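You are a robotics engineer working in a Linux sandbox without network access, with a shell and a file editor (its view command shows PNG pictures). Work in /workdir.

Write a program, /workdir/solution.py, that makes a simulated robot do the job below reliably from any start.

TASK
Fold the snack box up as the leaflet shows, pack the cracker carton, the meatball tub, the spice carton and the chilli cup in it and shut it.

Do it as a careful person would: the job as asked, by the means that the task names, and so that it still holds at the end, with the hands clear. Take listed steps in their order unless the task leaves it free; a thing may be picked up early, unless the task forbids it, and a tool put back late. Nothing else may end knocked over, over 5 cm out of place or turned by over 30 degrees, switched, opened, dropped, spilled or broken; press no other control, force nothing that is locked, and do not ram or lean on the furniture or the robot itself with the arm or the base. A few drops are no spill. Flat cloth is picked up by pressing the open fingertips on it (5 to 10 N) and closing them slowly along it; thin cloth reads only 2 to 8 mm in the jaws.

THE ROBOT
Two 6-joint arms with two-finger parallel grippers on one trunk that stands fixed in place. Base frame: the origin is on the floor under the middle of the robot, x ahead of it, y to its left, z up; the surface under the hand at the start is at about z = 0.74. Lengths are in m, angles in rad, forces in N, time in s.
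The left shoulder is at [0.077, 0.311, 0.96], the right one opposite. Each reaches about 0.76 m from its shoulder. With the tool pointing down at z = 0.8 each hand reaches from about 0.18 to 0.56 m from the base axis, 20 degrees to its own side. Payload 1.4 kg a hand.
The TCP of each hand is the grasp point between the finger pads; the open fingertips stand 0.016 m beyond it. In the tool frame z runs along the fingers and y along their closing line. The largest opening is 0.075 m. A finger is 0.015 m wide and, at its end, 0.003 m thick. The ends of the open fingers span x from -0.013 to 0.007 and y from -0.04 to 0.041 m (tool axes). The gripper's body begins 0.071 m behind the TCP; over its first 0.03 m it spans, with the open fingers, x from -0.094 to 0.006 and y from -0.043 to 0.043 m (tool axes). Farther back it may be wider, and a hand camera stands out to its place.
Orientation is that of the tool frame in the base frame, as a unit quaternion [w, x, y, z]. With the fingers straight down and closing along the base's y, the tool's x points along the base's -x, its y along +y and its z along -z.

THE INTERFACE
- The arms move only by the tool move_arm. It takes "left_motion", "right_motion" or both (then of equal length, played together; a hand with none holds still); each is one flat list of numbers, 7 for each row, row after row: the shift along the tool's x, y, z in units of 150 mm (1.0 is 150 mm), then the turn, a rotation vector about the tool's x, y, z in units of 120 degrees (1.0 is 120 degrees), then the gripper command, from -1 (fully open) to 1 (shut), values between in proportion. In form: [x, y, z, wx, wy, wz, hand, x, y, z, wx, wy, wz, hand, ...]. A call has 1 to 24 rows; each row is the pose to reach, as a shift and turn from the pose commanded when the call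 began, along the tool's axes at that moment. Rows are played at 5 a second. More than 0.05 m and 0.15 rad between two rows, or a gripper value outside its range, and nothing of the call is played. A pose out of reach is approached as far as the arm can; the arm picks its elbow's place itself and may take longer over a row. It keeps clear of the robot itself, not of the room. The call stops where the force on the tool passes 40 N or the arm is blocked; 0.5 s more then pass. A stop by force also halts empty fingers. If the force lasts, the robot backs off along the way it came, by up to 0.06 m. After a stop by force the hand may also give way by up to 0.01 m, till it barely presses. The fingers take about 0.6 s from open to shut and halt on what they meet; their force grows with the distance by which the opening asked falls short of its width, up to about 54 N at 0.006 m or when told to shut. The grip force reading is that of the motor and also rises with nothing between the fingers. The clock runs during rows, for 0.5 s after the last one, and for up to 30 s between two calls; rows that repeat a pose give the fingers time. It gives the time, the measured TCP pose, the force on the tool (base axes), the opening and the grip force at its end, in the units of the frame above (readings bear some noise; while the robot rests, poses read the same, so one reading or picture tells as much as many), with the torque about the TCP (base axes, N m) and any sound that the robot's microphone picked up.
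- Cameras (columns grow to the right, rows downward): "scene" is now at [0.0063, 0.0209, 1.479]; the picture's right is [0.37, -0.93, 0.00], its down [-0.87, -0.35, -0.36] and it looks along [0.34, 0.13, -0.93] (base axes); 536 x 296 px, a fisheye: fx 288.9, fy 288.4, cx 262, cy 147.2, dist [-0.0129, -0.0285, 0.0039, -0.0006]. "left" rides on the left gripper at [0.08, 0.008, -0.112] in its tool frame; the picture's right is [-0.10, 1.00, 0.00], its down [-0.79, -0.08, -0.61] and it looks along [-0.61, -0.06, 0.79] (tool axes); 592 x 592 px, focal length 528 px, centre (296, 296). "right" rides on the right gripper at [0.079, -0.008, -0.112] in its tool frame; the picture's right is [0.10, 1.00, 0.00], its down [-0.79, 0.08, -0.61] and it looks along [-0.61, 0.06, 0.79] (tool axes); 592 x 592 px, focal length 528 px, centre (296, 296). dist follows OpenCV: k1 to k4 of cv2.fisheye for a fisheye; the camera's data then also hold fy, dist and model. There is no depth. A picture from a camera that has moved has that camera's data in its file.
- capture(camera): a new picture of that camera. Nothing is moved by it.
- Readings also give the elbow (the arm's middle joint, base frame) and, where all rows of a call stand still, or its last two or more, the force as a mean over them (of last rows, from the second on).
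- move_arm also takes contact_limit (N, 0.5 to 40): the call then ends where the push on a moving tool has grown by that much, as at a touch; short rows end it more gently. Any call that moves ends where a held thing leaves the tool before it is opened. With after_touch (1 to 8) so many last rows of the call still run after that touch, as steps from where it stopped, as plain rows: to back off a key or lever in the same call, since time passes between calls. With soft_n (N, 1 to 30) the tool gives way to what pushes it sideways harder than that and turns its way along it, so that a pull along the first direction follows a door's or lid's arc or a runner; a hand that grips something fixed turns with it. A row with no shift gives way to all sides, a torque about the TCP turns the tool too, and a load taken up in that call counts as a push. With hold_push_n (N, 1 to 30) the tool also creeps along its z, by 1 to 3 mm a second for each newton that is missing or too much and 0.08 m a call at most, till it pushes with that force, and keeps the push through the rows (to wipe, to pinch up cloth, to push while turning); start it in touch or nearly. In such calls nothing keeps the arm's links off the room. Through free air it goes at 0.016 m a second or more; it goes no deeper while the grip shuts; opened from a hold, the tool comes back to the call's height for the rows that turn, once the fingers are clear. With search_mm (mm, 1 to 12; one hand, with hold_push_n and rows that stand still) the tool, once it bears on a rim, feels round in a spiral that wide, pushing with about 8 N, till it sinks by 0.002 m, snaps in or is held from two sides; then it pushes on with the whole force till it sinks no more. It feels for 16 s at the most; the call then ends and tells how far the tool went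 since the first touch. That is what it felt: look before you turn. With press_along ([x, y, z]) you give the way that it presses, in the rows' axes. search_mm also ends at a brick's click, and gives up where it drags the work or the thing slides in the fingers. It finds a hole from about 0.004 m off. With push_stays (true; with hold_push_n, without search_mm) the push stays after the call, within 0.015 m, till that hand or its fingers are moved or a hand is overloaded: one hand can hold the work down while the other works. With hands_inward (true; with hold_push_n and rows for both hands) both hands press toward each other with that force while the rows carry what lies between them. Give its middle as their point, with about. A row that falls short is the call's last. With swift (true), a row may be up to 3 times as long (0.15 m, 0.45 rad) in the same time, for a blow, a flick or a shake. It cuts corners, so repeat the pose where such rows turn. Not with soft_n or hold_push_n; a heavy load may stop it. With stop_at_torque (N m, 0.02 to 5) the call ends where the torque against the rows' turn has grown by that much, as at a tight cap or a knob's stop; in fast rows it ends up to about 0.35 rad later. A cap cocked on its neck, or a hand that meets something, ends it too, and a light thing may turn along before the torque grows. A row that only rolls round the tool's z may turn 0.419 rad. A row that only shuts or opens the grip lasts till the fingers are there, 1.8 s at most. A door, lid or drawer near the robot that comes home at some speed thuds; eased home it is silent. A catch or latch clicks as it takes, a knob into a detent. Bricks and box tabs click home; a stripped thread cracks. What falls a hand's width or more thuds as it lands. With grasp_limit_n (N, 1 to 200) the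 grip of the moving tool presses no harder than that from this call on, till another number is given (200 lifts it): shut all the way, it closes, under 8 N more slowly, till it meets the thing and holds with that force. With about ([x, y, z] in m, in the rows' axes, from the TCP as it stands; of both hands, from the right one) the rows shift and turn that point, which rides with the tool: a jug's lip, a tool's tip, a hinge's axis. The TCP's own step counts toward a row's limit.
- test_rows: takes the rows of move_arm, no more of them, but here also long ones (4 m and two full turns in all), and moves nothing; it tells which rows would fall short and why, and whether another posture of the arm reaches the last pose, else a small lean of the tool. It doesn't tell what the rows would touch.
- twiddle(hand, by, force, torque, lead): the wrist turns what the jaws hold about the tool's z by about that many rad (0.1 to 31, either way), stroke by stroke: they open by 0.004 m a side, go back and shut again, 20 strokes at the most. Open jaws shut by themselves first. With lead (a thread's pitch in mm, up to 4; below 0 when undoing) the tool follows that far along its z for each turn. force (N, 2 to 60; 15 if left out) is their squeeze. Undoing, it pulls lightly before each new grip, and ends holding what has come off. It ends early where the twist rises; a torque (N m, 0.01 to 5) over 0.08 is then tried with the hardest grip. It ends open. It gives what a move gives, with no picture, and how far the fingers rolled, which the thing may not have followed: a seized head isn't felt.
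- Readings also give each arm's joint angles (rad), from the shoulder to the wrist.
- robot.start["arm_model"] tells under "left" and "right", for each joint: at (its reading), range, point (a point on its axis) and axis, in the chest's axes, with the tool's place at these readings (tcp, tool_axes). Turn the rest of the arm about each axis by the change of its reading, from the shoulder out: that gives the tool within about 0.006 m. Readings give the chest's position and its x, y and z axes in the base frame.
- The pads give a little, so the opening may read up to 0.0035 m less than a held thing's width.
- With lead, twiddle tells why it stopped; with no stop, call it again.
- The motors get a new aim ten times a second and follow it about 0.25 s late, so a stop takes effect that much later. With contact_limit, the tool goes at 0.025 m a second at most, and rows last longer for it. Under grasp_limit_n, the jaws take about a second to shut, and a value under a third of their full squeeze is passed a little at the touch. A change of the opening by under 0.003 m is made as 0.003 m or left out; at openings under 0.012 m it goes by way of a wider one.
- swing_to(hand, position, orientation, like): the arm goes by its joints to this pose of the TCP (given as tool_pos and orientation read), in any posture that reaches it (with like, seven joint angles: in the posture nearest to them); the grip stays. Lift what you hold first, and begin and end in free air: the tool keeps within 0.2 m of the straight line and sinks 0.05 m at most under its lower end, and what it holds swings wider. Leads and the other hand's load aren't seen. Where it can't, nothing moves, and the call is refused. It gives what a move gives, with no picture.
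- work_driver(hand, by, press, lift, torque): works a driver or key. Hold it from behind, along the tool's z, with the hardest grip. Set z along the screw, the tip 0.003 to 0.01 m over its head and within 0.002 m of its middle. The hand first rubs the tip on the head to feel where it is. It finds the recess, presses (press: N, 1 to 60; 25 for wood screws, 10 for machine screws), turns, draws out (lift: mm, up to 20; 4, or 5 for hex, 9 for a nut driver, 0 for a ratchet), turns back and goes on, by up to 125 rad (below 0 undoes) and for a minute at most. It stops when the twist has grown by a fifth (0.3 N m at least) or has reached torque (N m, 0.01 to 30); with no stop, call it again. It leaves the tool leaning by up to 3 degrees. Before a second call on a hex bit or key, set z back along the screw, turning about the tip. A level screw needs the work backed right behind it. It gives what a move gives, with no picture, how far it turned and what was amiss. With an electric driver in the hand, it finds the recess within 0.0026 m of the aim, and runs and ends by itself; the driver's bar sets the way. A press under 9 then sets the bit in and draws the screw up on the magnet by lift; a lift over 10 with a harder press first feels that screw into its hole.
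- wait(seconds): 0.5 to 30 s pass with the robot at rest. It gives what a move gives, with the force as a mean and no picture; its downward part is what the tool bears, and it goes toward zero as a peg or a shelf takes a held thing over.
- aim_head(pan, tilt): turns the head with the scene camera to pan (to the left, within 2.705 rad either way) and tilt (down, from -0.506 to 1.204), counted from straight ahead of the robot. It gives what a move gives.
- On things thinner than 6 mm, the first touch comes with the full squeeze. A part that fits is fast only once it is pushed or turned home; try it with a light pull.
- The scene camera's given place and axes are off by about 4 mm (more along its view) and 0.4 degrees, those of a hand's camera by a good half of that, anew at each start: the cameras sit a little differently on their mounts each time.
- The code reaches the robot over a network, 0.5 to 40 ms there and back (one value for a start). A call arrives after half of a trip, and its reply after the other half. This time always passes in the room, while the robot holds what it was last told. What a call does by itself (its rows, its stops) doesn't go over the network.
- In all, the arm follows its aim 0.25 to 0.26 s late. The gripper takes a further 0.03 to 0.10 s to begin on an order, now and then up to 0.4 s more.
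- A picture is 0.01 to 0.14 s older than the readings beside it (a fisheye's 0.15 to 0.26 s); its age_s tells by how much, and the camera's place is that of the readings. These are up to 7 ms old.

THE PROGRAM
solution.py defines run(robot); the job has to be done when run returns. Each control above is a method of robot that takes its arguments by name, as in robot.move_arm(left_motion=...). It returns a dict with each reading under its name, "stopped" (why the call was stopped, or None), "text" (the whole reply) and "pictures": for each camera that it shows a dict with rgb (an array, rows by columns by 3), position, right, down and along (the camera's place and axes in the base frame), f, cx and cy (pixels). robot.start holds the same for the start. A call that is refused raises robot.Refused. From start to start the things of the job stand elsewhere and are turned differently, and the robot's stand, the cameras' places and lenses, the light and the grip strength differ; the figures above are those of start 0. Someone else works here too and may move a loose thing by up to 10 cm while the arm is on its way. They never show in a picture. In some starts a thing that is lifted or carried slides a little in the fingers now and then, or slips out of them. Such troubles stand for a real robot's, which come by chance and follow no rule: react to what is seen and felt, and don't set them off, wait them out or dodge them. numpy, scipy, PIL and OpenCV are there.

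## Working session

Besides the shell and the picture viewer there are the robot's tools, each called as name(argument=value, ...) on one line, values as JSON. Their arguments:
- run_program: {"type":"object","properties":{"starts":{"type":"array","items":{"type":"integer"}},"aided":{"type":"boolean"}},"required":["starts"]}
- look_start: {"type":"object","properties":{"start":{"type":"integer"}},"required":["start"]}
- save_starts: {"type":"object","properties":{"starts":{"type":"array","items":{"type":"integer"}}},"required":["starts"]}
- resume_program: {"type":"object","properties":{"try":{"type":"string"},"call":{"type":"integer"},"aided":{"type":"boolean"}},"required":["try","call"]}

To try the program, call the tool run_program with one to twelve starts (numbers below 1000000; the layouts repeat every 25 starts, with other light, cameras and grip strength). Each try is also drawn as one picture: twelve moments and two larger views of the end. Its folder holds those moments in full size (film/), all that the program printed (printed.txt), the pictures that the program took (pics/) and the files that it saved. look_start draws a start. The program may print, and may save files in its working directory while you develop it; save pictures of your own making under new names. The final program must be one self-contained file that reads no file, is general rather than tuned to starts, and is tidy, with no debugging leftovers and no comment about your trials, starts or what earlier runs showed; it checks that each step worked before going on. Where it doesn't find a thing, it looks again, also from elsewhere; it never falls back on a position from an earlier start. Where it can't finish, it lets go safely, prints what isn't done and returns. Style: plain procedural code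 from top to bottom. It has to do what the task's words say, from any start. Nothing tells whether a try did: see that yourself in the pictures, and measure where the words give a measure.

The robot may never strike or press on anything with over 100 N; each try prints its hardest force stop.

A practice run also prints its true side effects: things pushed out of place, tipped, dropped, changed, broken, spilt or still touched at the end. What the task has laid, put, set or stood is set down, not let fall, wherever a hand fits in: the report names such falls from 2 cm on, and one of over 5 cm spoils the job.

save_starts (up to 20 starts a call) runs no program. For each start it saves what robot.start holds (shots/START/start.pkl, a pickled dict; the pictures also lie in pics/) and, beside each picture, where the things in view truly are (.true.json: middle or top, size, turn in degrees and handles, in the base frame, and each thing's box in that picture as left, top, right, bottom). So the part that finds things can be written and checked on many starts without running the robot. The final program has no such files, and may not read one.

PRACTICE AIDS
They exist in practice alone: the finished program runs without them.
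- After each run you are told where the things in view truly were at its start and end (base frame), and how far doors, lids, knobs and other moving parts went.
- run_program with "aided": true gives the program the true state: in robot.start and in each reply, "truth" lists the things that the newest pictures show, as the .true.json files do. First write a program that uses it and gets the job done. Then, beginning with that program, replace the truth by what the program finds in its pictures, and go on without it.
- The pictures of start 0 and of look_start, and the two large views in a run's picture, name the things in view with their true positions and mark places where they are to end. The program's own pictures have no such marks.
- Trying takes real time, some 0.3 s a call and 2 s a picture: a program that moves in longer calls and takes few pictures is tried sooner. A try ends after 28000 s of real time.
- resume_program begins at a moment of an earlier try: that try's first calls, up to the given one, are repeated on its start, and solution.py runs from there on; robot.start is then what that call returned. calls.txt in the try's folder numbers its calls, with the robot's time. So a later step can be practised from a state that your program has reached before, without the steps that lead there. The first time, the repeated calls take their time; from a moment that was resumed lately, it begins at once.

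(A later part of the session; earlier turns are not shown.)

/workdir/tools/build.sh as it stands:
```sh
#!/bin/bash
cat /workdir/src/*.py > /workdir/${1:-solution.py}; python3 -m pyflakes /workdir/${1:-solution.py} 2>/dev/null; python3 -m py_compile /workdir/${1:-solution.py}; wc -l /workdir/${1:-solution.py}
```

run_program(starts=[53,60,51,52,1003,1011,1000,1009,1015,1018,1020,1023], aided=true)

```text
start 53: the program ran to its end; ended at 2012 s after 944 calls; force stops 0; side effects: none; picture: runs/127_start53/film.png
truly, at the start (base frame, m): snack box middle [0.348, -0.163, 0.741], turned -177.0 degrees; cracker carton middle [0.586, 0.137, 0.761], turned -99.0 degrees; snack box inside top [0.348, -0.165, 0.743], turned -177.0 degrees; meatball tub middle [0.393, 0.229, 0.762], turned -99.0 degrees; spice carton middle [0.521, 0.208, 0.76], turned -99.0 degrees; chilli cup middle [0.445, 0.144, 0.761], turned -99.0 degrees; snack box front wall middle [0.343, -0.057, 0.741], turned to -0.0 degrees (shut 90.0, open 0.0); snack box right side middle [0.232, -0.169, 0.741], turned to 0.0 degrees (shut 90.0, open 0.0); snack box wall top middle [0.342, -0.029, 0.741], turned to -0.0 degrees (shut 90.0, open 0.0); snack box right front ear middle [0.227, -0.062, 0.741], turned to -0.0 degrees (shut 90.0, open 0.0); snack box inner wall middle [0.341, -0.002, 0.741], turned to -0.0 degrees (shut 90.0, open 0.0); snack box back wall middle [0.354, -0.269, 0.741], turned to -0.0 degrees (shut 90.0, open 0.0); snack box left side middle [0.464, -0.158, 0.741], turned to 0.0 degrees (shut 90.0, open 0.0); snack box left front ear middle [0.459, -0.05, 0.741], turned to -0.0 degrees (shut 90.0, open 0.0); snack box right back ear middle [0.238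, -0.275, 0.741], turned to 0.0 degrees (shut 90.0, open 0.0); snack box left back ear middle [0.469, -0.263, 0.741], turned to 0.0 degrees (shut 90.0, open 0.0)
truly, at the end (base frame, m): snack box middle [0.362, -0.16, 0.741], turned -177.0 degrees; cracker carton middle [0.325, -0.197, 0.755], turned -177.0 degrees; snack box inside top [0.362, -0.161, 0.743], turned -177.0 degrees; meatball tub middle [0.403, -0.199, 0.756], turned -149.0 degrees; spice carton middle [0.4, -0.131, 0.754], turned -177.0 degrees; chilli cup middle [0.325, -0.134, 0.755], turned -148.0 degrees; snack box right back ear middle [0.302, -0.241, 0.766], turned to 89.6 degrees (shut 90.0, open 0.0)
truly, parts that move: snack box front wall turns from 90 (shut) to 0 (open) degrees: -0 at the start, -0.1 to 90.7 on the way, 89.4 at the end; snack box right side turns from 90 (shut) to 0 (open) degrees: 0 at the start, 0 to 144.4 on the way, 89.7 at the end; snack box wall top turns from 90 (shut) to 0 (open) degrees: -0 at the start, -0.1 to 97.4 on the way, 85.1 at the end; snack box right front ear turns from 90 (shut) to 0 (open) degrees: -0 at the start, -16.3 to 114.3 on the way, 89.6 at the end; snack box inner wall turns from 90 (shut) to 0 (open) degrees: -0 at the start, -0 to 109.3 on the way, 94 at the end; snack box back wall turns from 90 (shut) to 0 (open) degrees: -0 at the start, -2.9 to 90.6 on the way, 87.6 at the end; snack box left side turns from 90 (shut) to 0 (open) degrees: 0 at the start, 0 to 143.2 on the way, 90.3 at the end; snack box left front ear turns from 90 (shut) to 0 (open) degrees: -0 at the start, -13 to 115.9 on the way, 89.6 at the end

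start 60: the program ran to its end; ended at 1968 s after 916 calls; force stops 0; side effects: none; picture: runs/127_start60/film.png
truly, at the start (base frame, m): snack box middle [0.435, -0.17, 0.741], turned 175.0 degrees; cracker carton middle [0.682, 0.206, 0.761], turned -81.0 degrees; meatball tub middle [0.47, 0.232, 0.762], turned -81.0 degrees; spice carton middle [0.598, 0.253, 0.76], turned -81.0 degrees; chilli cup middle [0.547, 0.168, 0.761], turned -81.0 degrees; snack box right front ear middle [0.329, -0.053, 0.741], turned to -0.0 degrees (shut 90.0, open 0.0); snack box right side middle [0.319, -0.16, 0.741], turned to 0.0 degrees (shut 90.0, open 0.0); snack box front wall middle [0.444, -0.065, 0.741], turned to -0.0 degrees (shut 90.0, open 0.0); snack box wall top middle [0.447, -0.037, 0.741], turned to -0.0 degrees (shut 90.0, open 0.0); snack box inner wall middle [0.449, -0.009, 0.741], turned to 0.0 degrees (shut 90.0, open 0.0); snack box right back ear middle [0.309, -0.265, 0.741], turned to 0.0 degrees (shut 90.0, open 0.0); snack box back wall middle [0.425, -0.276, 0.741], turned to -0.0 degrees (shut 90.0, open 0.0); snack box left front ear middle [0.56, -0.074, 0.741], turned to -0.0 degrees (shut 90.0, open 0.0); snack box right lid wing middle [0.31, -0.37, 0.741], turned to 0.0 degrees (shut 90.0, open 0.0); snack box left side middle [0.55, -0.181, 0.741], turned to 0.0 degrees (shut 90.0, open 0.0); snack box lid middle [0.415, -0.377, 0.741], turned to 0.0 degrees (shut 90.0, open 0.0)
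truly, at the end (base frame, m): snack box middle [0.38, -0.154, 0.741], turned -176.0 degrees; cracker carton middle [0.345, -0.192, 0.755], turned -176.0 degrees; snack box inside top [0.38, -0.155, 0.743], turned -176.0 degrees; meatball tub middle [0.424, -0.19, 0.756], turned 171.0 degrees; spice carton middle [0.421, -0.127, 0.754], turned -167.0 degrees; chilli cup middle [0.343, -0.128, 0.755], turned -144.0 degrees; snack box right back ear middle [0.321, -0.236, 0.766], turned to 89.5 degrees (shut 90.0, open 0.0)
truly, parts that move: snack box right front ear turns from 90 (shut) to 0 (open) degrees: -0 at the start, -13.9 to 114.7 on the way, 89.6 at the end; snack box right side turns from 90 (shut) to 0 (open) degrees: 0 at the start, 0 to 143.6 on the way, 89.7 at the end; snack box front wall turns from 90 (shut) to 0 (open) degrees: -0 at the start, -1.3 to 90.8 on the way, 89.4 at the end; snack box wall top turns from 90 (shut) to 0 (open) degrees: -0 at the start, -0.1 to 97.3 on the way, 89.5 at the end; snack box inner wall turns from 90 (shut) to 0 (open) degrees: 0 at the start, 0 to 108.8 on the way, 89.7 at the end; snack box right back ear turns from 90 (shut) to 0 (open) degrees: 0 at the start, -14.1 to 172 on the way, 89.5 at the end; snack box back wall turns from 90 (shut) to 0 (open) degrees: -0 at the start, -2.2 to 90.5 on the way, 87.6 at the end; snack box left front ear turns from 90 (shut) to 0 (open) degrees: -0 at the start, -12.2 to 115.8 on the way, 89.6 at the end

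start 51: the program ran to its end; ended at 2005 s after 936 calls; force stops 0; side effects: none; picture: runs/127_start51/film.png
truly, at the start (base frame, m): snack box middle [0.396, -0.326, 0.741], turned -175.0 degrees; cracker carton middle [0.386, 0.115, 0.761], turned 101.0 degrees; snack box inside top [0.396, -0.328, 0.743], turned -175.0 degrees; meatball tub middle [0.599, 0.094, 0.762], turned 101.0 degrees; spice carton middle [0.471, 0.07, 0.76], turned 101.0 degrees; chilli cup middle [0.521, 0.156, 0.761], turned 101.0 degrees; snack box inner wall middle [0.383, -0.165, 0.741], turned to 0.0 degrees (shut 90.0, open 0.0); snack box right front ear middle [0.272, -0.228, 0.741], turned to -0.0 degrees (shut 90.0, open 0.0); snack box wall top middle [0.386, -0.193, 0.741], turned to -0.0 degrees (shut 90.0, open 0.0); snack box front wall middle [0.388, -0.22, 0.741], turned to -0.0 degrees (shut 90.0, open 0.0); snack box right side middle [0.281, -0.336, 0.741], turned to 0.0 degrees (shut 90.0, open 0.0); snack box left front ear middle [0.503, -0.21, 0.741], turned to -0.0 degrees (shut 90.0, open 0.0); snack box left side middle [0.512, -0.317, 0.741], turned to 0.0 degrees (shut 90.0, open 0.0); snack box right back ear middle [0.289, -0.441, 0.741], turned to 0.0 degrees (shut 90.0, open 0.0); snack box back wall middle [0.405, -0.432, 0.741], turned to -0.0 degrees (shut 90.0, open 0.0); goods board middle [0.494, 0.11, 0.746], turned 101.0 degrees
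truly, at the end (base frame, m): snack box middle [0.379, -0.154, 0.741], turned -176.0 degrees; cracker carton middle [0.343, -0.194, 0.755], turned 94.0 degrees; snack box inside top [0.379, -0.156, 0.743], turned -176.0 degrees; meatball tub middle [0.421, -0.192, 0.756], turned 53.0 degrees; spice carton middle [0.418, -0.131, 0.754], turned 4.0 degrees; chilli cup middle [0.339, -0.13, 0.755], turned 52.0 degrees; snack box right back ear middle [0.321, -0.237, 0.766], turned to 89.6 degrees (shut 90.0, open 0.0)
truly, parts that move: snack box inner wall turns from 90 (shut) to 0 (open) degrees: 0 at the start, 0 to 105.2 on the way, 94.5 at the end; snack box right front ear turns from 90 (shut) to 0 (open) degrees: -0 at the start, -14.8 to 106 on the way, 89.6 at the end; snack box wall top turns from 90 (shut) to 0 (open) degrees: -0 at the start, -0.1 to 97.2 on the way, 84.7 at the end; snack box front wall turns from 90 (shut) to 0 (open) degrees: -0 at the start, -1.4 to 90.6 on the way, 89.4 at the end; snack box right side turns from 90 (shut) to 0 (open) degrees: 0 at the start, -0.2 to 144.1 on the way, 89.7 at the end; snack box left front ear turns from 90 (shut) to 0 (open) degrees: -0 at the start, -11.9 to 116.3 on the way, 89.6 at the end; snack box left side turns from 90 (shut) to 0 (open) degrees: 0 at the start, 0 to 142.7 on the way, 91.5 at the end; snack box right back ear turns from 90 (shut) to 0 (open) degrees: 0 at the start, -15 to 172 on the way, 89.6 at the end

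start 52: the program ran to its end; ended at 1940 s after 903 calls; force stops 0; side effects: none; picture: runs/127_start52/film.png
truly, at the start (base frame, m): snack box middle [0.458, -0.087, 0.741], turned -168.0 degrees; cracker carton middle [0.523, 0.216, 0.761], turned -153.0 degrees; snack box inside top [0.458, -0.088, 0.743], turned -168.0 degrees; meatball tub middle [0.483, 0.426, 0.762], turned -153.0 degrees; spice carton middle [0.542, 0.31, 0.76], turned -153.0 degrees; chilli cup middle [0.445, 0.334, 0.761], turned -153.0 degrees; snack box right front ear middle [0.322, -0.006, 0.741], turned to -0.0 degrees (shut 90.0, open 0.0); snack box right side middle [0.344, -0.111, 0.741], turned to 0.0 degrees (shut 90.0, open 0.0); snack box front wall middle [0.436, 0.017, 0.741], turned to -0.0 degrees (shut 90.0, open 0.0); snack box wall top middle [0.43, 0.044, 0.741], turned to -0.0 degrees (shut 90.0, open 0.0); snack box inner wall middle [0.424, 0.071, 0.741], turned to 0.0 degrees (shut 90.0, open 0.0); snack box right back ear middle [0.367, -0.214, 0.741], turned to 0.0 degrees (shut 90.0, open 0.0); goods board middle [0.497, 0.321, 0.746], turned -153.0 degrees; snack box back wall middle [0.48, -0.191, 0.741], turned to -0.0 degrees (shut 90.0, open 0.0); snack box left front ear middle [0.549, 0.043, 0.741], turned to -0.0 degrees (shut 90.0, open 0.0); snack box left side middle [0.572, -0.062, 0.741], turned to 0.0 degrees (shut 90.0, open 0.0)
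truly, at the end (base frame, m): snack box middle [0.374, -0.158, 0.741], turned -175.0 degrees; cracker carton middle [0.339, -0.2, 0.755], turned 95.0 degrees; snack box inside top [0.374, -0.159, 0.743], turned -175.0 degrees; meatball tub middle [0.417, -0.196, 0.756], turned 176.0 degrees; spice carton middle [0.415, -0.133, 0.754], turned -172.0 degrees; chilli cup middle [0.333, -0.131, 0.755], turned 70.0 degrees; goods board middle [0.497, 0.321, 0.746], turned -153.0 degrees; snack box right back ear middle [0.317, -0.241, 0.766], turned to 89.5 degrees (shut 90.0, open 0.0)
truly, parts that move: snack box right front ear turns from 90 (shut) to 0 (open) degrees: -0 at the start, -11.9 to 114.9 on the way, 89.6 at the end; snack box right side turns from 90 (shut) to 0 (open) degrees: 0 at the start, -0.1 to 142.5 on the way, 89.7 at the end; snack box front wall turns from 90 (shut) to 0 (open) degrees: -0 at the start, -0.1 to 90.6 on the way, 89.4 at the end; snack box wall top turns from 90 (shut) to 0 (open) degrees: -0 at the start, -0.1 to 97.2 on the way, 89.2 at the end; snack box inner wall turns from 90 (shut) to 0 (open) degrees: 0 at the start, 0 to 106.9 on the way, 89.9 at the end; snack box right back ear turns from 90 (shut) to 0 (open) degrees: 0 at the start, -12 to 172 on the way, 89.5 at the end; snack box back wall turns from 90 (shut) to 0 (open) degrees: -0 at the start, -2.4 to 90.6 on the way, 87.6 at the end; snack box left front ear turns from 90 (shut) to 0 (open) degrees: -0 at the start, -13 to 115.5 on the way, 89.6 at the end

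start 1003: the program ran to its end; ended at 1905 s after 897 calls; force stops 0; side effects: none; picture: runs/127_start1003/film.png
truly, at the start (base frame, m): snack box middle [0.348, -0.163, 0.741], turned -177.0 degrees; cracker carton middle [0.586, 0.137, 0.761], turned -99.0 degrees; snack box inside top [0.348, -0.165, 0.743], turned -177.0 degrees; meatball tub middle [0.393, 0.229, 0.762], turned -99.0 degrees; spice carton middle [0.521, 0.208, 0.76], turned -99.0 degrees; chilli cup middle [0.445, 0.144, 0.761], turned -99.0 degrees; snack box front wall middle [0.343, -0.057, 0.741], turned to -0.0 degrees (shut 90.0, open 0.0); snack box wall top middle [0.342, -0.029, 0.741], turned to -0.0 degrees (shut 90.0, open 0.0); snack box right front ear middle [0.227, -0.062, 0.741], turned to -0.0 degrees (shut 90.0, open 0.0); goods board middle [0.486, 0.178, 0.746], turned -99.0 degrees; snack box right side middle [0.232, -0.169, 0.741], turned to 0.0 degrees (shut 90.0, open 0.0); snack box inner wall middle [0.341, -0.002, 0.741], turned to -0.0 degrees (shut 90.0, open 0.0); snack box left front ear middle [0.459, -0.05, 0.741], turned to -0.0 degrees (shut 90.0, open 0.0); snack box left side middle [0.464, -0.158, 0.741], turned to 0.0 degrees (shut 90.0, open 0.0); snack box back wall middle [0.354, -0.269, 0.741], turned to -0.0 degrees (shut 90.0, open 0.0); snack box right back ear middle [0.238, -0.275, 0.741], turned to 0.0 degrees (shut 90.0, open 0.0)
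truly, at the end (base frame, m): snack box middle [0.369, -0.147, 0.741], turned -177.0 degrees; cracker carton middle [0.332, -0.181, 0.755], turned -176.0 degrees; snack box inside top [0.369, -0.149, 0.743], turned -177.0 degrees; meatball tub middle [0.411, -0.181, 0.756], turned -157.0 degrees; spice carton middle [0.408, -0.115, 0.754], turned -176.0 degrees; chilli cup middle [0.33, -0.117, 0.755], turned -149.0 degrees; snack box right back ear middle [0.31, -0.229, 0.766], turned to 89.6 degrees (shut 90.0, open 0.0)
truly, parts that move: snack box front wall turns from 90 (shut) to 0 (open) degrees: -0 at the start, -1.7 to 90.6 on the way, 89.5 at the end; snack box wall top turns from 90 (shut) to 0 (open) degrees: -0 at the start, -0.2 to 97 on the way, 83.6 at the end; snack box right front ear turns from 90 (shut) to 0 (open) degrees: -0 at the start, -15 to 114.8 on the way, 89.6 at the end; snack box right side turns from 90 (shut) to 0 (open) degrees: 0 at the start, 0 to 144.1 on the way, 89.7 at the end; snack box inner wall turns from 90 (shut) to 0 (open) degrees: -0 at the start, -0 to 111 on the way, 95.6 at the end; snack box left front ear turns from 90 (shut) to 0 (open) degrees: -0 at the start, -12.5 to 115.6 on the way, 89.6 at the end; snack box left side turns from 90 (shut) to 0 (open) degrees: 0 at the start, 0 to 143 on the way, 89.8 at the end; snack box back wall turns from 90 (shut) to 0 (open) degrees: -0 at the start, -2.3 to 90.6 on the way, 87.6 at the end

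start 1011: the program ran to its end; ended at 2219 s after 1006 calls; force stops 0; side effects: none; picture: runs/127_start1011/film.png
truly, at the start (base frame, m): snack box middle [0.398, -0.169, 0.741], turned 176.0 degrees; cracker carton middle [0.569, 0.106, 0.761], turned -114.0 degrees; snack box inside top [0.398, -0.171, 0.743], turned 176.0 degrees; meatball tub middle [0.406, 0.244, 0.762], turned -114.0 degrees; spice carton middle [0.525, 0.191, 0.76], turned -114.0 degrees; chilli cup middle [0.435, 0.149, 0.761], turned -114.0 degrees; snack box right front ear middle [0.29, -0.053, 0.741], turned to -0.0 degrees (shut 90.0, open 0.0); snack box right side middle [0.282, -0.16, 0.741], turned to 0.0 degrees (shut 90.0, open 0.0); snack box front wall middle [0.406, -0.063, 0.741], turned to -0.0 degrees (shut 90.0, open 0.0); snack box wall top middle [0.408, -0.035, 0.741], turned to -0.0 degrees (shut 90.0, open 0.0); goods board middle [0.483, 0.171, 0.746], turned -114.0 degrees; snack box inner wall middle [0.41, -0.008, 0.741], turned to -0.0 degrees (shut 90.0, open 0.0); snack box right back ear middle [0.274, -0.266, 0.741], turned to 0.0 degrees (shut 90.0, open 0.0); snack box back wall middle [0.39, -0.275, 0.741], turned to -0.0 degrees (shut 90.0, open 0.0); snack box left front ear middle [0.521, -0.071, 0.741], turned to -0.0 degrees (shut 90.0, open 0.0); snack box left side middle [0.514, -0.178, 0.741], turned to 0.0 degrees (shut 90.0, open 0.0)
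truly, at the end (base frame, m): snack box middle [0.34, -0.17, 0.741], turned -177.0 degrees; cracker carton middle [0.306, -0.209, 0.755], turned -177.0 degrees; snack box inside top [0.341, -0.171, 0.743], turned -177.0 degrees; meatball tub middle [0.381, -0.206, 0.756], turned -159.0 degrees; spice carton middle [0.382, -0.144, 0.754], turned -177.0 degrees; chilli cup middle [0.304, -0.144, 0.755], turned -164.0 degrees; snack box right back ear middle [0.281, -0.252, 0.766], turned to 89.4 degrees (shut 90.0, open 0.0); snack box back wall middle [0.345, -0.252, 0.766], turned to 87.6 degrees (shut 90.0, open 0.0)
truly, parts that move: snack box right front ear turns from 90 (shut) to 0 (open) degrees: -0 at the start, -14 to 115.4 on the way, 89.6 at the end; snack box right side turns from 90 (shut) to 0 (open) degrees: 0 at the start, 0 to 143.6 on the way, 89.8 at the end; snack box front wall turns from 90 (shut) to 0 (open) degrees: -0 at the start, -0.4 to 91.8 on the way, 89.4 at the end; snack box wall top turns from 90 (shut) to 0 (open) degrees: -0 at the start, -0.1 to 97.3 on the way, 87.2 at the end; snack box inner wall turns from 90 (shut) to 0 (open) degrees: -0 at the start, -0 to 108.7 on the way, 92.1 at the end; snack box right back ear turns from 90 (shut) to 0 (open) degrees: 0 at the start, -14.2 to 172 on the way, 89.4 at the end; snack box back wall turns from 90 (shut) to 0 (open) degrees: -0 at the start, -2 to 90.5 on the way, 87.6 at the end; snack box left front ear turns from 90 (shut) to 0 (open) degrees: -0 at the start, -11.7 to 116.1 on the way, 89.6 at the end

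start 1000: the program ran to its end; ended at 1955 s after 923 calls; force stops 0; side effects: none; picture: runs/127_start1000/film.png
truly, at the start (base frame, m): snack box middle [0.38, -0.217, 0.742], turned 157.0 degrees; cracker carton middle [0.412, 0.238, 0.761], turned 27.0 degrees; snack box inside top [0.379, -0.219, 0.743], turned 157.0 degrees; meatball tub middle [0.452, 0.028, 0.763], turned 27.0 degrees; spice carton middle [0.392, 0.144, 0.761], turned 27.0 degrees; chilli cup middle [0.489, 0.12, 0.761], turned 27.0 degrees; snack box right side middle [0.273, -0.172, 0.741], turned to 0.0 degrees (shut 90.0, open 0.0); snack box right front ear middle [0.315, -0.073, 0.741], turned to -0.0 degrees (shut 90.0, open 0.0); goods board middle [0.437, 0.133, 0.746], turned 27.0 degrees; snack box front wall middle [0.421, -0.119, 0.742], turned to 0.0 degrees (shut 90.0, open 0.0); snack box right back ear middle [0.232, -0.27, 0.741], turned to 0.0 degrees (shut 90.0, open 0.0); snack box wall top middle [0.432, -0.094, 0.742], turned to -0.0 degrees (shut 90.0, open 0.0); snack box inner wall middle [0.443, -0.068, 0.741], turned to -0.0 degrees (shut 90.0, open 0.0); snack box back wall middle [0.339, -0.315, 0.742], turned to -0.0 degrees (shut 90.0, open 0.0); snack box left side middle [0.487, -0.263, 0.742], turned to -0.0 degrees (shut 90.0, open 0.0); snack box left front ear middle [0.529, -0.163, 0.742], turned to -0.0 degrees (shut 90.0, open 0.0)
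truly, at the end (base frame, m): snack box middle [0.364, -0.158, 0.741], turned -176.0 degrees; cracker carton middle [0.327, -0.196, 0.755], turned -86.0 degrees; snack box inside top [0.364, -0.16, 0.743], turned -176.0 degrees; meatball tub middle [0.403, -0.194, 0.756], turned 17.0 degrees; spice carton middle [0.401, -0.133, 0.754], turned -86.0 degrees; chilli cup middle [0.322, -0.131, 0.755], turned -22.0 degrees; snack box right back ear middle [0.305, -0.24, 0.766], turned to 89.5 degrees (shut 90.0, open 0.0)
truly, parts that move: snack box right side turns from 90 (shut) to 0 (open) degrees: 0 at the start, 0 to 140.1 on the way, 89.7 at the end; snack box right front ear turns from 90 (shut) to 0 (open) degrees: -0 at the start, -7 to 115.7 on the way, 89.6 at the end; snack box front wall turns from 90 (shut) to 0 (open) degrees: 0 at the start, -1 to 91.5 on the way, 89.4 at the end; snack box right back ear turns from 90 (shut) to 0 (open) degrees: 0 at the start, -6.9 to 172 on the way, 89.5 at the end; snack box wall top turns from 90 (shut) to 0 (open) degrees: -0 at the start, -0.1 to 97.4 on the way, 87.8 at the end; snack box inner wall turns from 90 (shut) to 0 (open) degrees: -0 at the start, -0 to 109.2 on the way, 91.3 at the end; snack box back wall turns from 90 (shut) to 0 (open) degrees: -0 at the start, -2.1 to 90.5 on the way, 87.6 at the end; snack box left side turns from 90 (shut) to 0 (open) degrees: -0 at the start, -0.1 to 142.7 on the way, 89.7 at the end

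start 1009: the program ran to its end; ended at 2090 s after 949 calls; force stops 0; side effects: chilli cup was let fall 4 cm into its place; picture: runs/127_start1009/film.png
truly, at the start (base frame, m): snack box middle [0.341, -0.143, 0.741], turned -165.0 degrees; cracker carton middle [0.435, 0.145, 0.761], turned 178.0 degrees; snack box inside top [0.341, -0.145, 0.743], turned -165.0 degrees; meatball tub middle [0.502, 0.348, 0.762], turned 178.0 degrees; spice carton middle [0.498, 0.218, 0.76], turned 178.0 degrees; chilli cup middle [0.425, 0.285, 0.761], turned 178.0 degrees; snack box front wall middle [0.313, -0.04, 0.741], turned to -0.0 degrees (shut 90.0, open 0.0); snack box wall top middle [0.306, -0.013, 0.741], turned to -0.0 degrees (shut 90.0, open 0.0); snack box inner wall middle [0.299, 0.013, 0.741], turned to 0.0 degrees (shut 90.0, open 0.0); snack box right front ear middle [0.201, -0.069, 0.741], turned to -0.0 degrees (shut 90.0, open 0.0); snack box right side middle [0.229, -0.173, 0.741], turned to 0.0 degrees (shut 90.0, open 0.0); snack box left front ear middle [0.425, -0.009, 0.741], turned to -0.0 degrees (shut 90.0, open 0.0); snack box left side middle [0.453, -0.113, 0.741], turned to 0.0 degrees (shut 90.0, open 0.0); snack box back wall middle [0.368, -0.246, 0.741], turned to -0.0 degrees (shut 90.0, open 0.0); snack box right back ear middle [0.256, -0.275, 0.741], turned to 0.0 degrees (shut 90.0, open 0.0); goods board middle [0.464, 0.249, 0.746], turned 178.0 degrees
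truly, at the end (base frame, m): snack box middle [0.369, -0.158, 0.741], turned -176.0 degrees; cracker carton middle [0.335, -0.198, 0.755], turned 93.0 degrees; snack box inside top [0.369, -0.16, 0.743], turned -176.0 degrees; meatball tub middle [0.413, -0.201, 0.756], turned 99.0 degrees; spice carton middle [0.412, -0.137, 0.754], turned 94.0 degrees; chilli cup middle [0.417, 0.222, 0.77], turned 135.0 degrees; snack box wall top middle [0.364, -0.08, 0.791], turned to 84.1 degrees (shut 90.0, open 0.0); goods board middle [0.464, 0.249, 0.746], turned 178.0 degrees; snack box front wall middle [0.364, -0.076, 0.766], turned to 89.4 degrees (shut 90.0, open 0.0); snack box left side middle [0.461, -0.152, 0.766], turned to 89.1 degrees (shut 90.0, open 0.0); snack box lid flap middle [0.38, -0.328, 0.924], turned to 56.5 degrees (shut 90.0, open 0.0); snack box right side middle [0.277, -0.164, 0.766], turned to 89.0 degrees (shut 90.0, open 0.0); snack box right lid wing middle [0.291, -0.3, 0.846], turned to 90.0 degrees (shut 90.0, open 0.0); snack box lid middle [0.379, -0.311, 0.836], turned to 39.3 degrees (shut 90.0, open 0.0); snack box left back ear middle [0.438, -0.231, 0.766], turned to 92.7 degrees (shut 90.0, open 0.0); snack box leaflet middle [0.678, -0.151, 0.873], turned -99.0 degrees
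truly, parts that move: snack box front wall turns from 90 (shut) to 0 (open) degrees: -0 at the start, -0.1 to 90.8 on the way, 89.4 at the end; snack box wall top turns from 90 (shut) to 0 (open) degrees: -0 at the start, -0.1 to 97.6 on the way, 84.1 at the end; snack box inner wall turns from 90 (shut) to 0 (open) degrees: 0 at the start, 0 to 109.4 on the way, 95 at the end; snack box right front ear turns from 90 (shut) to 0 (open) degrees: -0 at the start, -17.6 to 113.7 on the way, 89.6 at the end; snack box right side turns from 90 (shut) to 0 (open) degrees: 0 at the start, 0 to 145.2 on the way, 89 at the end; snack box left front ear turns from 90 (shut) to 0 (open) degrees: -0 at the start, -12.5 to 115.6 on the way, 89.6 at the end; snack box left side turns from 90 (shut) to 0 (open) degrees: 0 at the start, 0 to 143 on the way, 89.1 at the end; snack box back wall turns from 90 (shut) to 0 (open) degrees: -0 at the start, -1.7 to 72.1 on the way, 28.7 at the end

start 1015: the program ran to its end; ended at 1938 s after 883 calls; force stops 0; side effects: none; picture: runs/127_start1015/film.png
truly, at the start (base frame, m): snack box middle [0.413, -0.307, 0.741], turned 157.0 degrees; cracker carton middle [0.474, -0.013, 0.761], turned -169.0 degrees; snack box inside top [0.412, -0.308, 0.743], turned 157.0 degrees; meatball tub middle [0.495, 0.199, 0.762], turned -169.0 degrees; spice carton middle [0.519, 0.072, 0.76], turned -169.0 degrees; chilli cup middle [0.433, 0.122, 0.761], turned -169.0 degrees; snack box right side middle [0.306, -0.262, 0.741], turned to 0.0 degrees (shut 90.0, open 0.0); snack box right front ear middle [0.348, -0.163, 0.741], turned to -0.0 degrees (shut 90.0, open 0.0); snack box front wall middle [0.454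, -0.209, 0.741], turned to -0.0 degrees (shut 90.0, open 0.0); snack box wall top middle [0.465, -0.183, 0.741], turned to -0.0 degrees (shut 90.0, open 0.0); snack box right back ear middle [0.265, -0.359, 0.741], turned to 0.0 degrees (shut 90.0, open 0.0); snack box inner wall middle [0.476, -0.158, 0.741], turned to 0.0 degrees (shut 90.0, open 0.0); goods board middle [0.479, 0.095, 0.746], turned -169.0 degrees; snack box back wall middle [0.372, -0.405, 0.741], turned to -0.0 degrees (shut 90.0, open 0.0); snack box left side middle [0.52, -0.352, 0.741], turned to 0.0 degrees (shut 90.0, open 0.0); snack box left front ear middle [0.562, -0.253, 0.741], turned to -0.0 degrees (shut 90.0, open 0.0)
truly, at the end (base frame, m): snack box middle [0.377, -0.176, 0.741], turned -176.0 degrees; cracker carton middle [0.344, -0.216, 0.755], turned 94.0 degrees; snack box inside top [0.377, -0.178, 0.743], turned -176.0 degrees; meatball tub middle [0.419, -0.213, 0.756], turned 156.0 degrees; spice carton middle [0.416, -0.15, 0.754], turned 95.0 degrees; chilli cup middle [0.341, -0.153, 0.755], turned 143.0 degrees; goods board middle [0.479, 0.095, 0.746], turned -169.0 degrees; snack box wall top middle [0.372, -0.098, 0.791], turned to 86.4 degrees (shut 90.0, open 0.0); snack box front wall middle [0.372, -0.095, 0.766], turned to 89.4 degrees (shut 90.0, open 0.0); snack box left side middle [0.469, -0.17, 0.766], turned to 89.4 degrees (shut 90.0, open 0.0); snack box right side middle [0.286, -0.182, 0.766], turned to 89.7 degrees (shut 90.0, open 0.0); snack box left back ear middle [0.446, -0.249, 0.766], turned to 91.8 degrees (shut 90.0, open 0.0); snack box lid flap middle [0.388, -0.34, 0.928], turned to 55.8 degrees (shut 90.0, open 0.0); snack box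 right back ear middle [0.318, -0.258, 0.766], turned to 91.3 degrees (shut 90.0, open 0.0); snack box right lid wing middle [0.299, -0.314, 0.85], turned to 89.8 degrees (shut 90.0, open 0.0); snack box left lid wing middle [0.471, -0.303, 0.85], turned to 95.2 degrees (shut 90.0, open 0.0)
truly, parts that move: snack box right side turns from 90 (shut) to 0 (open) degrees: 0 at the start, 0 to 144.2 on the way, 89.7 at the end; snack box right front ear turns from 90 (shut) to 0 (open) degrees: -0 at the start, -15.2 to 114.1 on the way, 89.6 at the end; snack box front wall turns from 90 (shut) to 0 (open) degrees: -0 at the start, -0.3 to 92.2 on the way, 89.4 at the end; snack box wall top turns from 90 (shut) to 0 (open) degrees: -0 at the start, -0.1 to 97.9 on the way, 86.4 at the end; snack box right back ear turns from 90 (shut) to 0 (open) degrees: 0 at the start, -15.4 to 172 on the way, 91.3 at the end; snack box inner wall turns from 90 (shut) to 0 (open) degrees: 0 at the start, 0 to 105.7 on the way, 92.8 at the end; snack box back wall turns from 90 (shut) to 0 (open) degrees: -0 at the start, -2.5 to 73.3 on the way, 33.4 at the end; snack box left side turns from 90 (shut) to 0 (open) degrees: 0 at the start, 0 to 142.4 on the way, 89.4 at the end

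start 1018: the program ran to its end; ended at 2009 s after 945 calls; force stops 0; side effects: none; picture: runs/127_start1018/film.png
truly, at the start (base frame, m): snack box middle [0.496, -0.228, 0.741], turned 167.0 degrees; cracker carton middle [0.488, 0.103, 0.761], turned 96.0 degrees; snack box inside top [0.495, -0.23, 0.743], turned 167.0 degrees; meatball tub middle [0.698, 0.064, 0.762], turned 96.0 degrees; spice carton middle [0.569, 0.051, 0.76], turned 96.0 degrees; chilli cup middle [0.626, 0.133, 0.761], turned 96.0 degrees; snack box right side middle [0.382, -0.203, 0.741], turned to 0.0 degrees (shut 90.0, open 0.0); snack box right back ear middle [0.36, -0.307, 0.741], turned to 0.0 degrees (shut 90.0, open 0.0); snack box back wall middle [0.473, -0.332, 0.741], turned to -0.0 degrees (shut 90.0, open 0.0); snack box right front ear middle [0.406, -0.098, 0.741], turned to -0.0 degrees (shut 90.0, open 0.0); snack box right lid wing middle [0.347, -0.411, 0.741], turned to 0.0 degrees (shut 90.0, open 0.0); snack box front wall middle [0.519, -0.125, 0.741], turned to -0.0 degrees (shut 90.0, open 0.0); snack box lid middle [0.451, -0.431, 0.741], turned to 0.0 degrees (shut 90.0, open 0.0); snack box wall top middle [0.525, -0.098, 0.741], turned to -0.0 degrees (shut 90.0, open 0.0); snack box left side middle [0.609, -0.254, 0.741], turned to 0.0 degrees (shut 90.0, open 0.0); snack box inner wall middle [0.531, -0.071, 0.741], turned to 0.0 degrees (shut 90.0, open 0.0)
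truly, at the end (base frame, m): snack box middle [0.371, -0.165, 0.741], turned -179.0 degrees; cracker carton middle [0.334, -0.201, 0.755], turned 93.0 degrees; snack box inside top [0.371, -0.167, 0.743], turned -179.0 degrees; meatball tub middle [0.409, -0.204, 0.756], turned 69.0 degrees; spice carton middle [0.411, -0.14, 0.754], turned 1.0 degrees; chilli cup middle [0.331, -0.137, 0.755], turned 69.0 degrees
truly, parts that move: snack box right side turns from 90 (shut) to 0 (open) degrees: 0 at the start, 0 to 143.2 on the way, 89.7 at the end; snack box right back ear turns from 90 (shut) to 0 (open) degrees: 0 at the start, -13.7 to 172 on the way, 89.4 at the end; snack box back wall turns from 90 (shut) to 0 (open) degrees: -0 at the start, -2.5 to 90.5 on the way, 87.6 at the end; snack box right front ear turns from 90 (shut) to 0 (open) degrees: -0 at the start, -13.5 to 115.2 on the way, 89.6 at the end; snack box right lid wing turns from 90 (shut) to 0 (open) degrees: 0 at the start, -2.3 to 172 on the way, 92.5 at the end; snack box front wall turns from 90 (shut) to 0 (open) degrees: -0 at the start, -1.9 to 90.6 on the way, 89.4 at the end; snack box lid turns from 90 (shut) to 0 (open) degrees: 0 at the start, -0.6 to 94.9 on the way, 94.9 at the end; snack box wall top turns from 90 (shut) to 0 (open) degrees: -0 at the start, -0.4 to 97.4 on the way, 88.8 at the end

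start 1020: the program ran to its end; ended at 1957 s after 934 calls; force stops 0; side effects: none; picture: runs/127_start1020/film.png
truly, at the start (base frame, m): snack box middle [0.371, -0.254, 0.741], turned -177.0 degrees; cracker carton middle [0.391, 0.023, 0.761], turned 166.0 degrees; snack box inside top [0.371, -0.256, 0.743], turned -177.0 degrees; meatball tub middle [0.5, 0.207, 0.762], turned 166.0 degrees; spice carton middle [0.468, 0.081, 0.76], turned 166.0 degrees; chilli cup middle [0.411, 0.163, 0.761], turned 166.0 degrees; snack box front wall middle [0.365, -0.148, 0.741], turned to -0.0 degrees (shut 90.0, open 0.0); snack box wall top middle [0.363, -0.12, 0.741], turned to -0.0 degrees (shut 90.0, open 0.0); snack box right side middle [0.255, -0.26, 0.741], turned to -0.0 degrees (shut 90.0, open 0.0); snack box right front ear middle [0.249, -0.153, 0.741], turned to -0.0 degrees (shut 90.0, open 0.0); snack box inner wall middle [0.362, -0.093, 0.741], turned to 0.0 degrees (shut 90.0, open 0.0); snack box left side middle [0.487, -0.248, 0.741], turned to 0.0 degrees (shut 90.0, open 0.0); snack box back wall middle [0.376, -0.36, 0.741], turned to -0.0 degrees (shut 90.0, open 0.0); snack box left front ear middle [0.481, -0.14, 0.741], turned to -0.0 degrees (shut 90.0, open 0.0); snack box right back ear middle [0.26, -0.366, 0.741], turned to 0.0 degrees (shut 90.0, open 0.0); snack box left back ear middle [0.492, -0.353, 0.741], turned to 0.0 degrees (shut 90.0, open 0.0)
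truly, at the end (base frame, m): snack box middle [0.38, -0.153, 0.741], turned -178.0 degrees; cracker carton middle [0.343, -0.188, 0.755], turned 92.0 degrees; snack box inside top [0.38, -0.155, 0.743], turned -178.0 degrees; meatball tub middle [0.419, -0.19, 0.756], turned 143.0 degrees; spice carton middle [0.42, -0.131, 0.754], turned -177.0 degrees; chilli cup middle [0.342, -0.126, 0.755], turned 131.0 degrees
truly, parts that move: snack box front wall turns from 90 (shut) to 0 (open) degrees: -0 at the start, -0.9 to 91.5 on the way, 89.4 at the end; snack box wall top turns from 90 (shut) to 0 (open) degrees: -0 at the start, -0.1 to 97 on the way, 85.9 at the end; snack box right side turns from 90 (shut) to 0 (open) degrees: -0 at the start, -0 to 143.1 on the way, 89.7 at the end; snack box right front ear turns from 90 (shut) to 0 (open) degrees: -0 at the start, -13.2 to 115.3 on the way, 89.6 at the end; snack box inner wall turns from 90 (shut) to 0 (open) degrees: 0 at the start, 0 to 108.5 on the way, 93.2 at the end; snack box left side turns from 90 (shut) to 0 (open) degrees: 0 at the start, 0 to 143.3 on the way, 89.8 at the end; snack box back wall turns from 90 (shut) to 0 (open) degrees: -0 at the start, -2.2 to 90.6 on the way, 87.6 at the end; snack box left front ear turns from 90 (shut) to 0 (open) degrees: -0 at the start, -13 to 115 on the way, 89.6 at the end

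start 1023: the program ran to its end; ended at 1997 s after 935 calls; force stops 0; side effects: none; picture: runs/127_start1023/film.png
truly, at the start (base frame, m): snack box middle [0.412, -0.288, 0.741], turned 179.0 degrees; cracker carton middle [0.489, 0.187, 0.761], turned 2.0 degrees; snack box inside top [0.412, -0.289, 0.743], turned 179.0 degrees; meatball tub middle [0.436, -0.019, 0.762], turned 2.0 degrees; spice carton middle [0.432, 0.11, 0.76], turned 2.0 degrees; chilli cup middle [0.509, 0.048, 0.761], turned 2.0 degrees; snack box right front ear middle [0.299, -0.177, 0.741], turned to -0.0 degrees (shut 90.0, open 0.0); snack box wall top middle [0.416, -0.153, 0.741], turned to -0.0 degrees (shut 90.0, open 0.0); snack box front wall middle [0.415, -0.181, 0.741], turned to -0.0 degrees (shut 90.0, open 0.0); snack box inner wall middle [0.416, -0.126, 0.741], turned to 0.0 degrees (shut 90.0, open 0.0); snack box right side middle [0.296, -0.285, 0.741], turned to 0.0 degrees (shut 90.0, open 0.0); snack box left front ear middle [0.531, -0.183, 0.741], turned to -0.0 degrees (shut 90.0, open 0.0); snack box right back ear middle [0.294, -0.39, 0.741], turned to 0.0 degrees (shut 90.0, open 0.0); snack box back wall middle [0.41, -0.394, 0.741], turned to -0.0 degrees (shut 90.0, open 0.0); snack box left side middle [0.528, -0.29, 0.741], turned to 0.0 degrees (shut 90.0, open 0.0); goods board middle [0.468, 0.082, 0.746], turned 2.0 degrees
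truly, at the end (base frame, m): snack box middle [0.371, -0.168, 0.741], turned -175.0 degrees; cracker carton middle [0.336, -0.209, 0.755], turned -85.0 degrees; snack box inside top [0.371, -0.17, 0.743], turned -175.0 degrees; meatball tub middle [0.411, -0.203, 0.756], turned 0.0 degrees; spice carton middle [0.408, -0.139, 0.754], turned 6.0 degrees; chilli cup middle [0.331, -0.145, 0.755], turned -41.0 degrees; snack box right back ear middle [0.313, -0.252, 0.766], turned to 89.5 degrees (shut 90.0, open 0.0)
truly, parts that move: snack box right front ear turns from 90 (shut) to 0 (open) degrees: -0 at the start, -9.5 to 114.9 on the way, 89.6 at the end; snack box wall top turns from 90 (shut) to 0 (open) degrees: -0 at the start, -0.1 to 97.4 on the way, 89.6 at the end; snack box front wall turns from 90 (shut) to 0 (open) degrees: -0 at the start, -1.3 to 91.7 on the way, 89.4 at the end; snack box inner wall turns from 90 (shut) to 0 (open) degrees: 0 at the start, 0 to 108.6 on the way, 89.6 at the end; snack box right side turns from 90 (shut) to 0 (open) degrees: 0 at the start, 0 to 141.4 on the way, 89.7 at the end; snack box left front ear turns from 90 (shut) to 0 (open) degrees: -0 at the start, -13.2 to 116 on the way, 89.6 at the end; snack box right back ear turns from 90 (shut) to 0 (open) degrees: 0 at the start, -9.6 to 172 on the way, 89.5 at the end; snack box back wall turns from 90 (shut) to 0 (open) degrees: -0 at the start, -2.2 to 90.5 on the way, 87.6 at the end
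```

```bash
cd /workdir && tools/build.sh; grep -E "Trying|END|>>.*(stop|thud|left the|crack)|not borne|FAIL|Stopped|The box is" runs/127_*/log.txt | cut -c9-220
```

```text
2136 /workdir/solution.py
_start1000/log.txt:# 37 shift_box [ 393. -260.    0.] Trying again: the fingertips did not catch the back ear
_start1000/log.txt:The box is folded, packed and shut.
_start1000/log.txt:END 923 t=1949 real 2778s Sf=90 Sn=90 Eff=90 Efn=90 FW=89 WT=88 IW=91 Ebf=89 Ebn=90 BW=88 L=95 Wf=91 Wn=89 LF=85 box 364 -158 y4 z0 t0
_start1003/log.txt:The box is folded, packed and shut.
_start1003/log.txt:END 897 t=1898 real 2684s Sf=90 Sn=90 Eff=90 Efn=90 FW=90 WT=84 IW=96 Ebf=89 Ebn=90 BW=88 L=95 Wf=91 Wn=88 LF=85 box 369 -147 y3 z0 t0
_start1009/log.txt:  >> 385 roll_front_wall:167>shove:361 stopped in row 1 (left hand): the held thing left the tool; the commanded pose is now the measured one
_start1009/log.txt:  >> 390 roll_front_wall:167>shove:361 stopped in row 1 (left hand): the held thing left the tool; the commanded pose is now the measured one
_start1009/log.txt:Trying again: the jaws did not close on the spice carton
_start1009/log.txt:  >> 877 pack_goods:156>pack:142>transfer:191 stopped in row 6 (left hand): the held thing left the tool; the commanded pose is now the measured one
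_start1009/log.txt:Trying again: the left arm stopped: stopped in row 6 (left hand): the held thing left the tool; the commanded pose is now the measured one
_start1009/log.txt:  >> 900 pack_goods:156>pack:142>transfer:191 stopped in row 10 (left hand): the held thing left the tool; the commanded pose is now the measured one
_start1009/log.txt:Trying again: the left arm stopped: stopped in row 10 (left hand): the held thing left the tool; the commanded pose is now the measured one
_start1009/log.txt:Stopped because the chilli cup is nowhere to be seen - not done: packing the goods, shutting it
_start1009/log.txt:END 949 t=2090 real 2898s Sf=89 Sn=89 Eff=90 Efn=90 FW=89 WT=84 IW=95 Ebf=93 Ebn=91 BW=29 L=39 Wf=91 Wn=90 LF=56 box 369 -158 y4 z0 t0
_start1011/log.txt:Trying again: the right arm stopped: out of reach
_start1011/log.txt:The box is folded, packed and shut.
_start1011/log.txt:END 1005 t=2213 real 3003s Sf=90 Sn=90 Eff=90 Efn=90 FW=89 WT=87 IW=92 Ebf=90 Ebn=89 BW=88 L=95 Wf=90 Wn=90 LF=85 box 340 -170 y3 z0 t0
_start1015/log.txt:Stopped because the cracker carton is nowhere to be seen - not done: packing the goods, shutting it
_start1015/log.txt:END 883 t=1938 real 2736s Sf=89 Sn=90 Eff=90 Efn=90 FW=89 WT=86 IW=93 Ebf=92 Ebn=91 BW=33 L=36 Wf=95 Wn=90 LF=56 box 377 -176 y4 z0 t0
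_start1018/log.txt:  bip [(10, 85)] [ 2.6 13.4  3.9] Trying again: the box is not where it was
_start1018/log.txt:The box is folded, packed and shut.
_start1018/log.txt:END 945 t=2002 real 2835s Sf=91 Sn=90 Eff=90 Efn=90 FW=89 WT=89 IW=90 Ebf=90 Ebn=89 BW=88 L=95 Wf=90 Wn=92 LF=85 box 371 -165 y1 z0 t0
_start1020/log.txt:The box is folded, packed and shut.
_start1020/log.txt:END 934 t=1950 real 2786s Sf=90 Sn=90 Eff=90 Efn=90 FW=89 WT=86 IW=93 Ebf=89 Ebn=90 BW=88 L=95 Wf=91 Wn=89 LF=85 box 380 -153 y2 z0 t0
_start1023/log.txt:Trying again: the cracker carton is not where it was
_start1023/log.txt:Trying again: the spice carton is not where it was
_start1023/log.txt:The box is folded, packed and shut.
_start1023/log.txt:END 935 t=1990 real 2813s Sf=90 Sn=90 Eff=90 Efn=90 FW=89 WT=90 IW=90 Ebf=89 Ebn=90 BW=88 L=95 Wf=91 Wn=91 LF=85 box 371 -168 y5 z0 t0
_start51/log.txt:The box is folded, packed and shut.
_start51/log.txt:END 936 t=1998 real 2787s Sf=92 Sn=90 Eff=90 Efn=90 FW=89 WT=85 IW=94 Ebf=90 Ebn=90 BW=88 L=95 Wf=91 Wn=90 LF=85 box 379 -154 y4 z0 t0
_start52/log.txt:# 641 turn_wing near   fit not borne out 3 (740, 1005) [('Wn', (65, 107))]
_start52/log.txt:The box is folded, packed and shut.
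_start52/log.txt:END 903 t=1933 real 2710s Sf=90 Sn=90 Eff=90 Efn=90 FW=89 WT=89 IW=90 Ebf=90 Ebn=90 BW=88 L=95 Wf=91 Wn=91 LF=85 box 374 -158 y5 z0 t0
_start53/log.txt:Trying again: the meatball tub is not where it was
_start53/log.txt:The box is folded, packed and shut.
_start53/log.txt:END 944 t=2006 real 2792s Sf=90 Sn=90 Eff=90 Efn=90 FW=89 WT=85 IW=94 Ebf=90 Ebn=90 BW=88 L=95 Wf=90 Wn=89 LF=85 box 362 -160 y3 z0 t0
_start60/log.txt:# 36 shift_box [ 464. -235.    0.] Trying again: the fingertips did not catch the back ear
_start60/log.txt:The box is folded, packed and shut.
_start60/log.txt:END 916 t=1961 real 2734s Sf=92 Sn=90 Eff=90 Efn=90 FW=89 WT=90 IW=90 Ebf=90 Ebn=90 BW=88 L=95 Wf=91 Wn=90 LF=85 box 380 -154 y4 z0 t0
```

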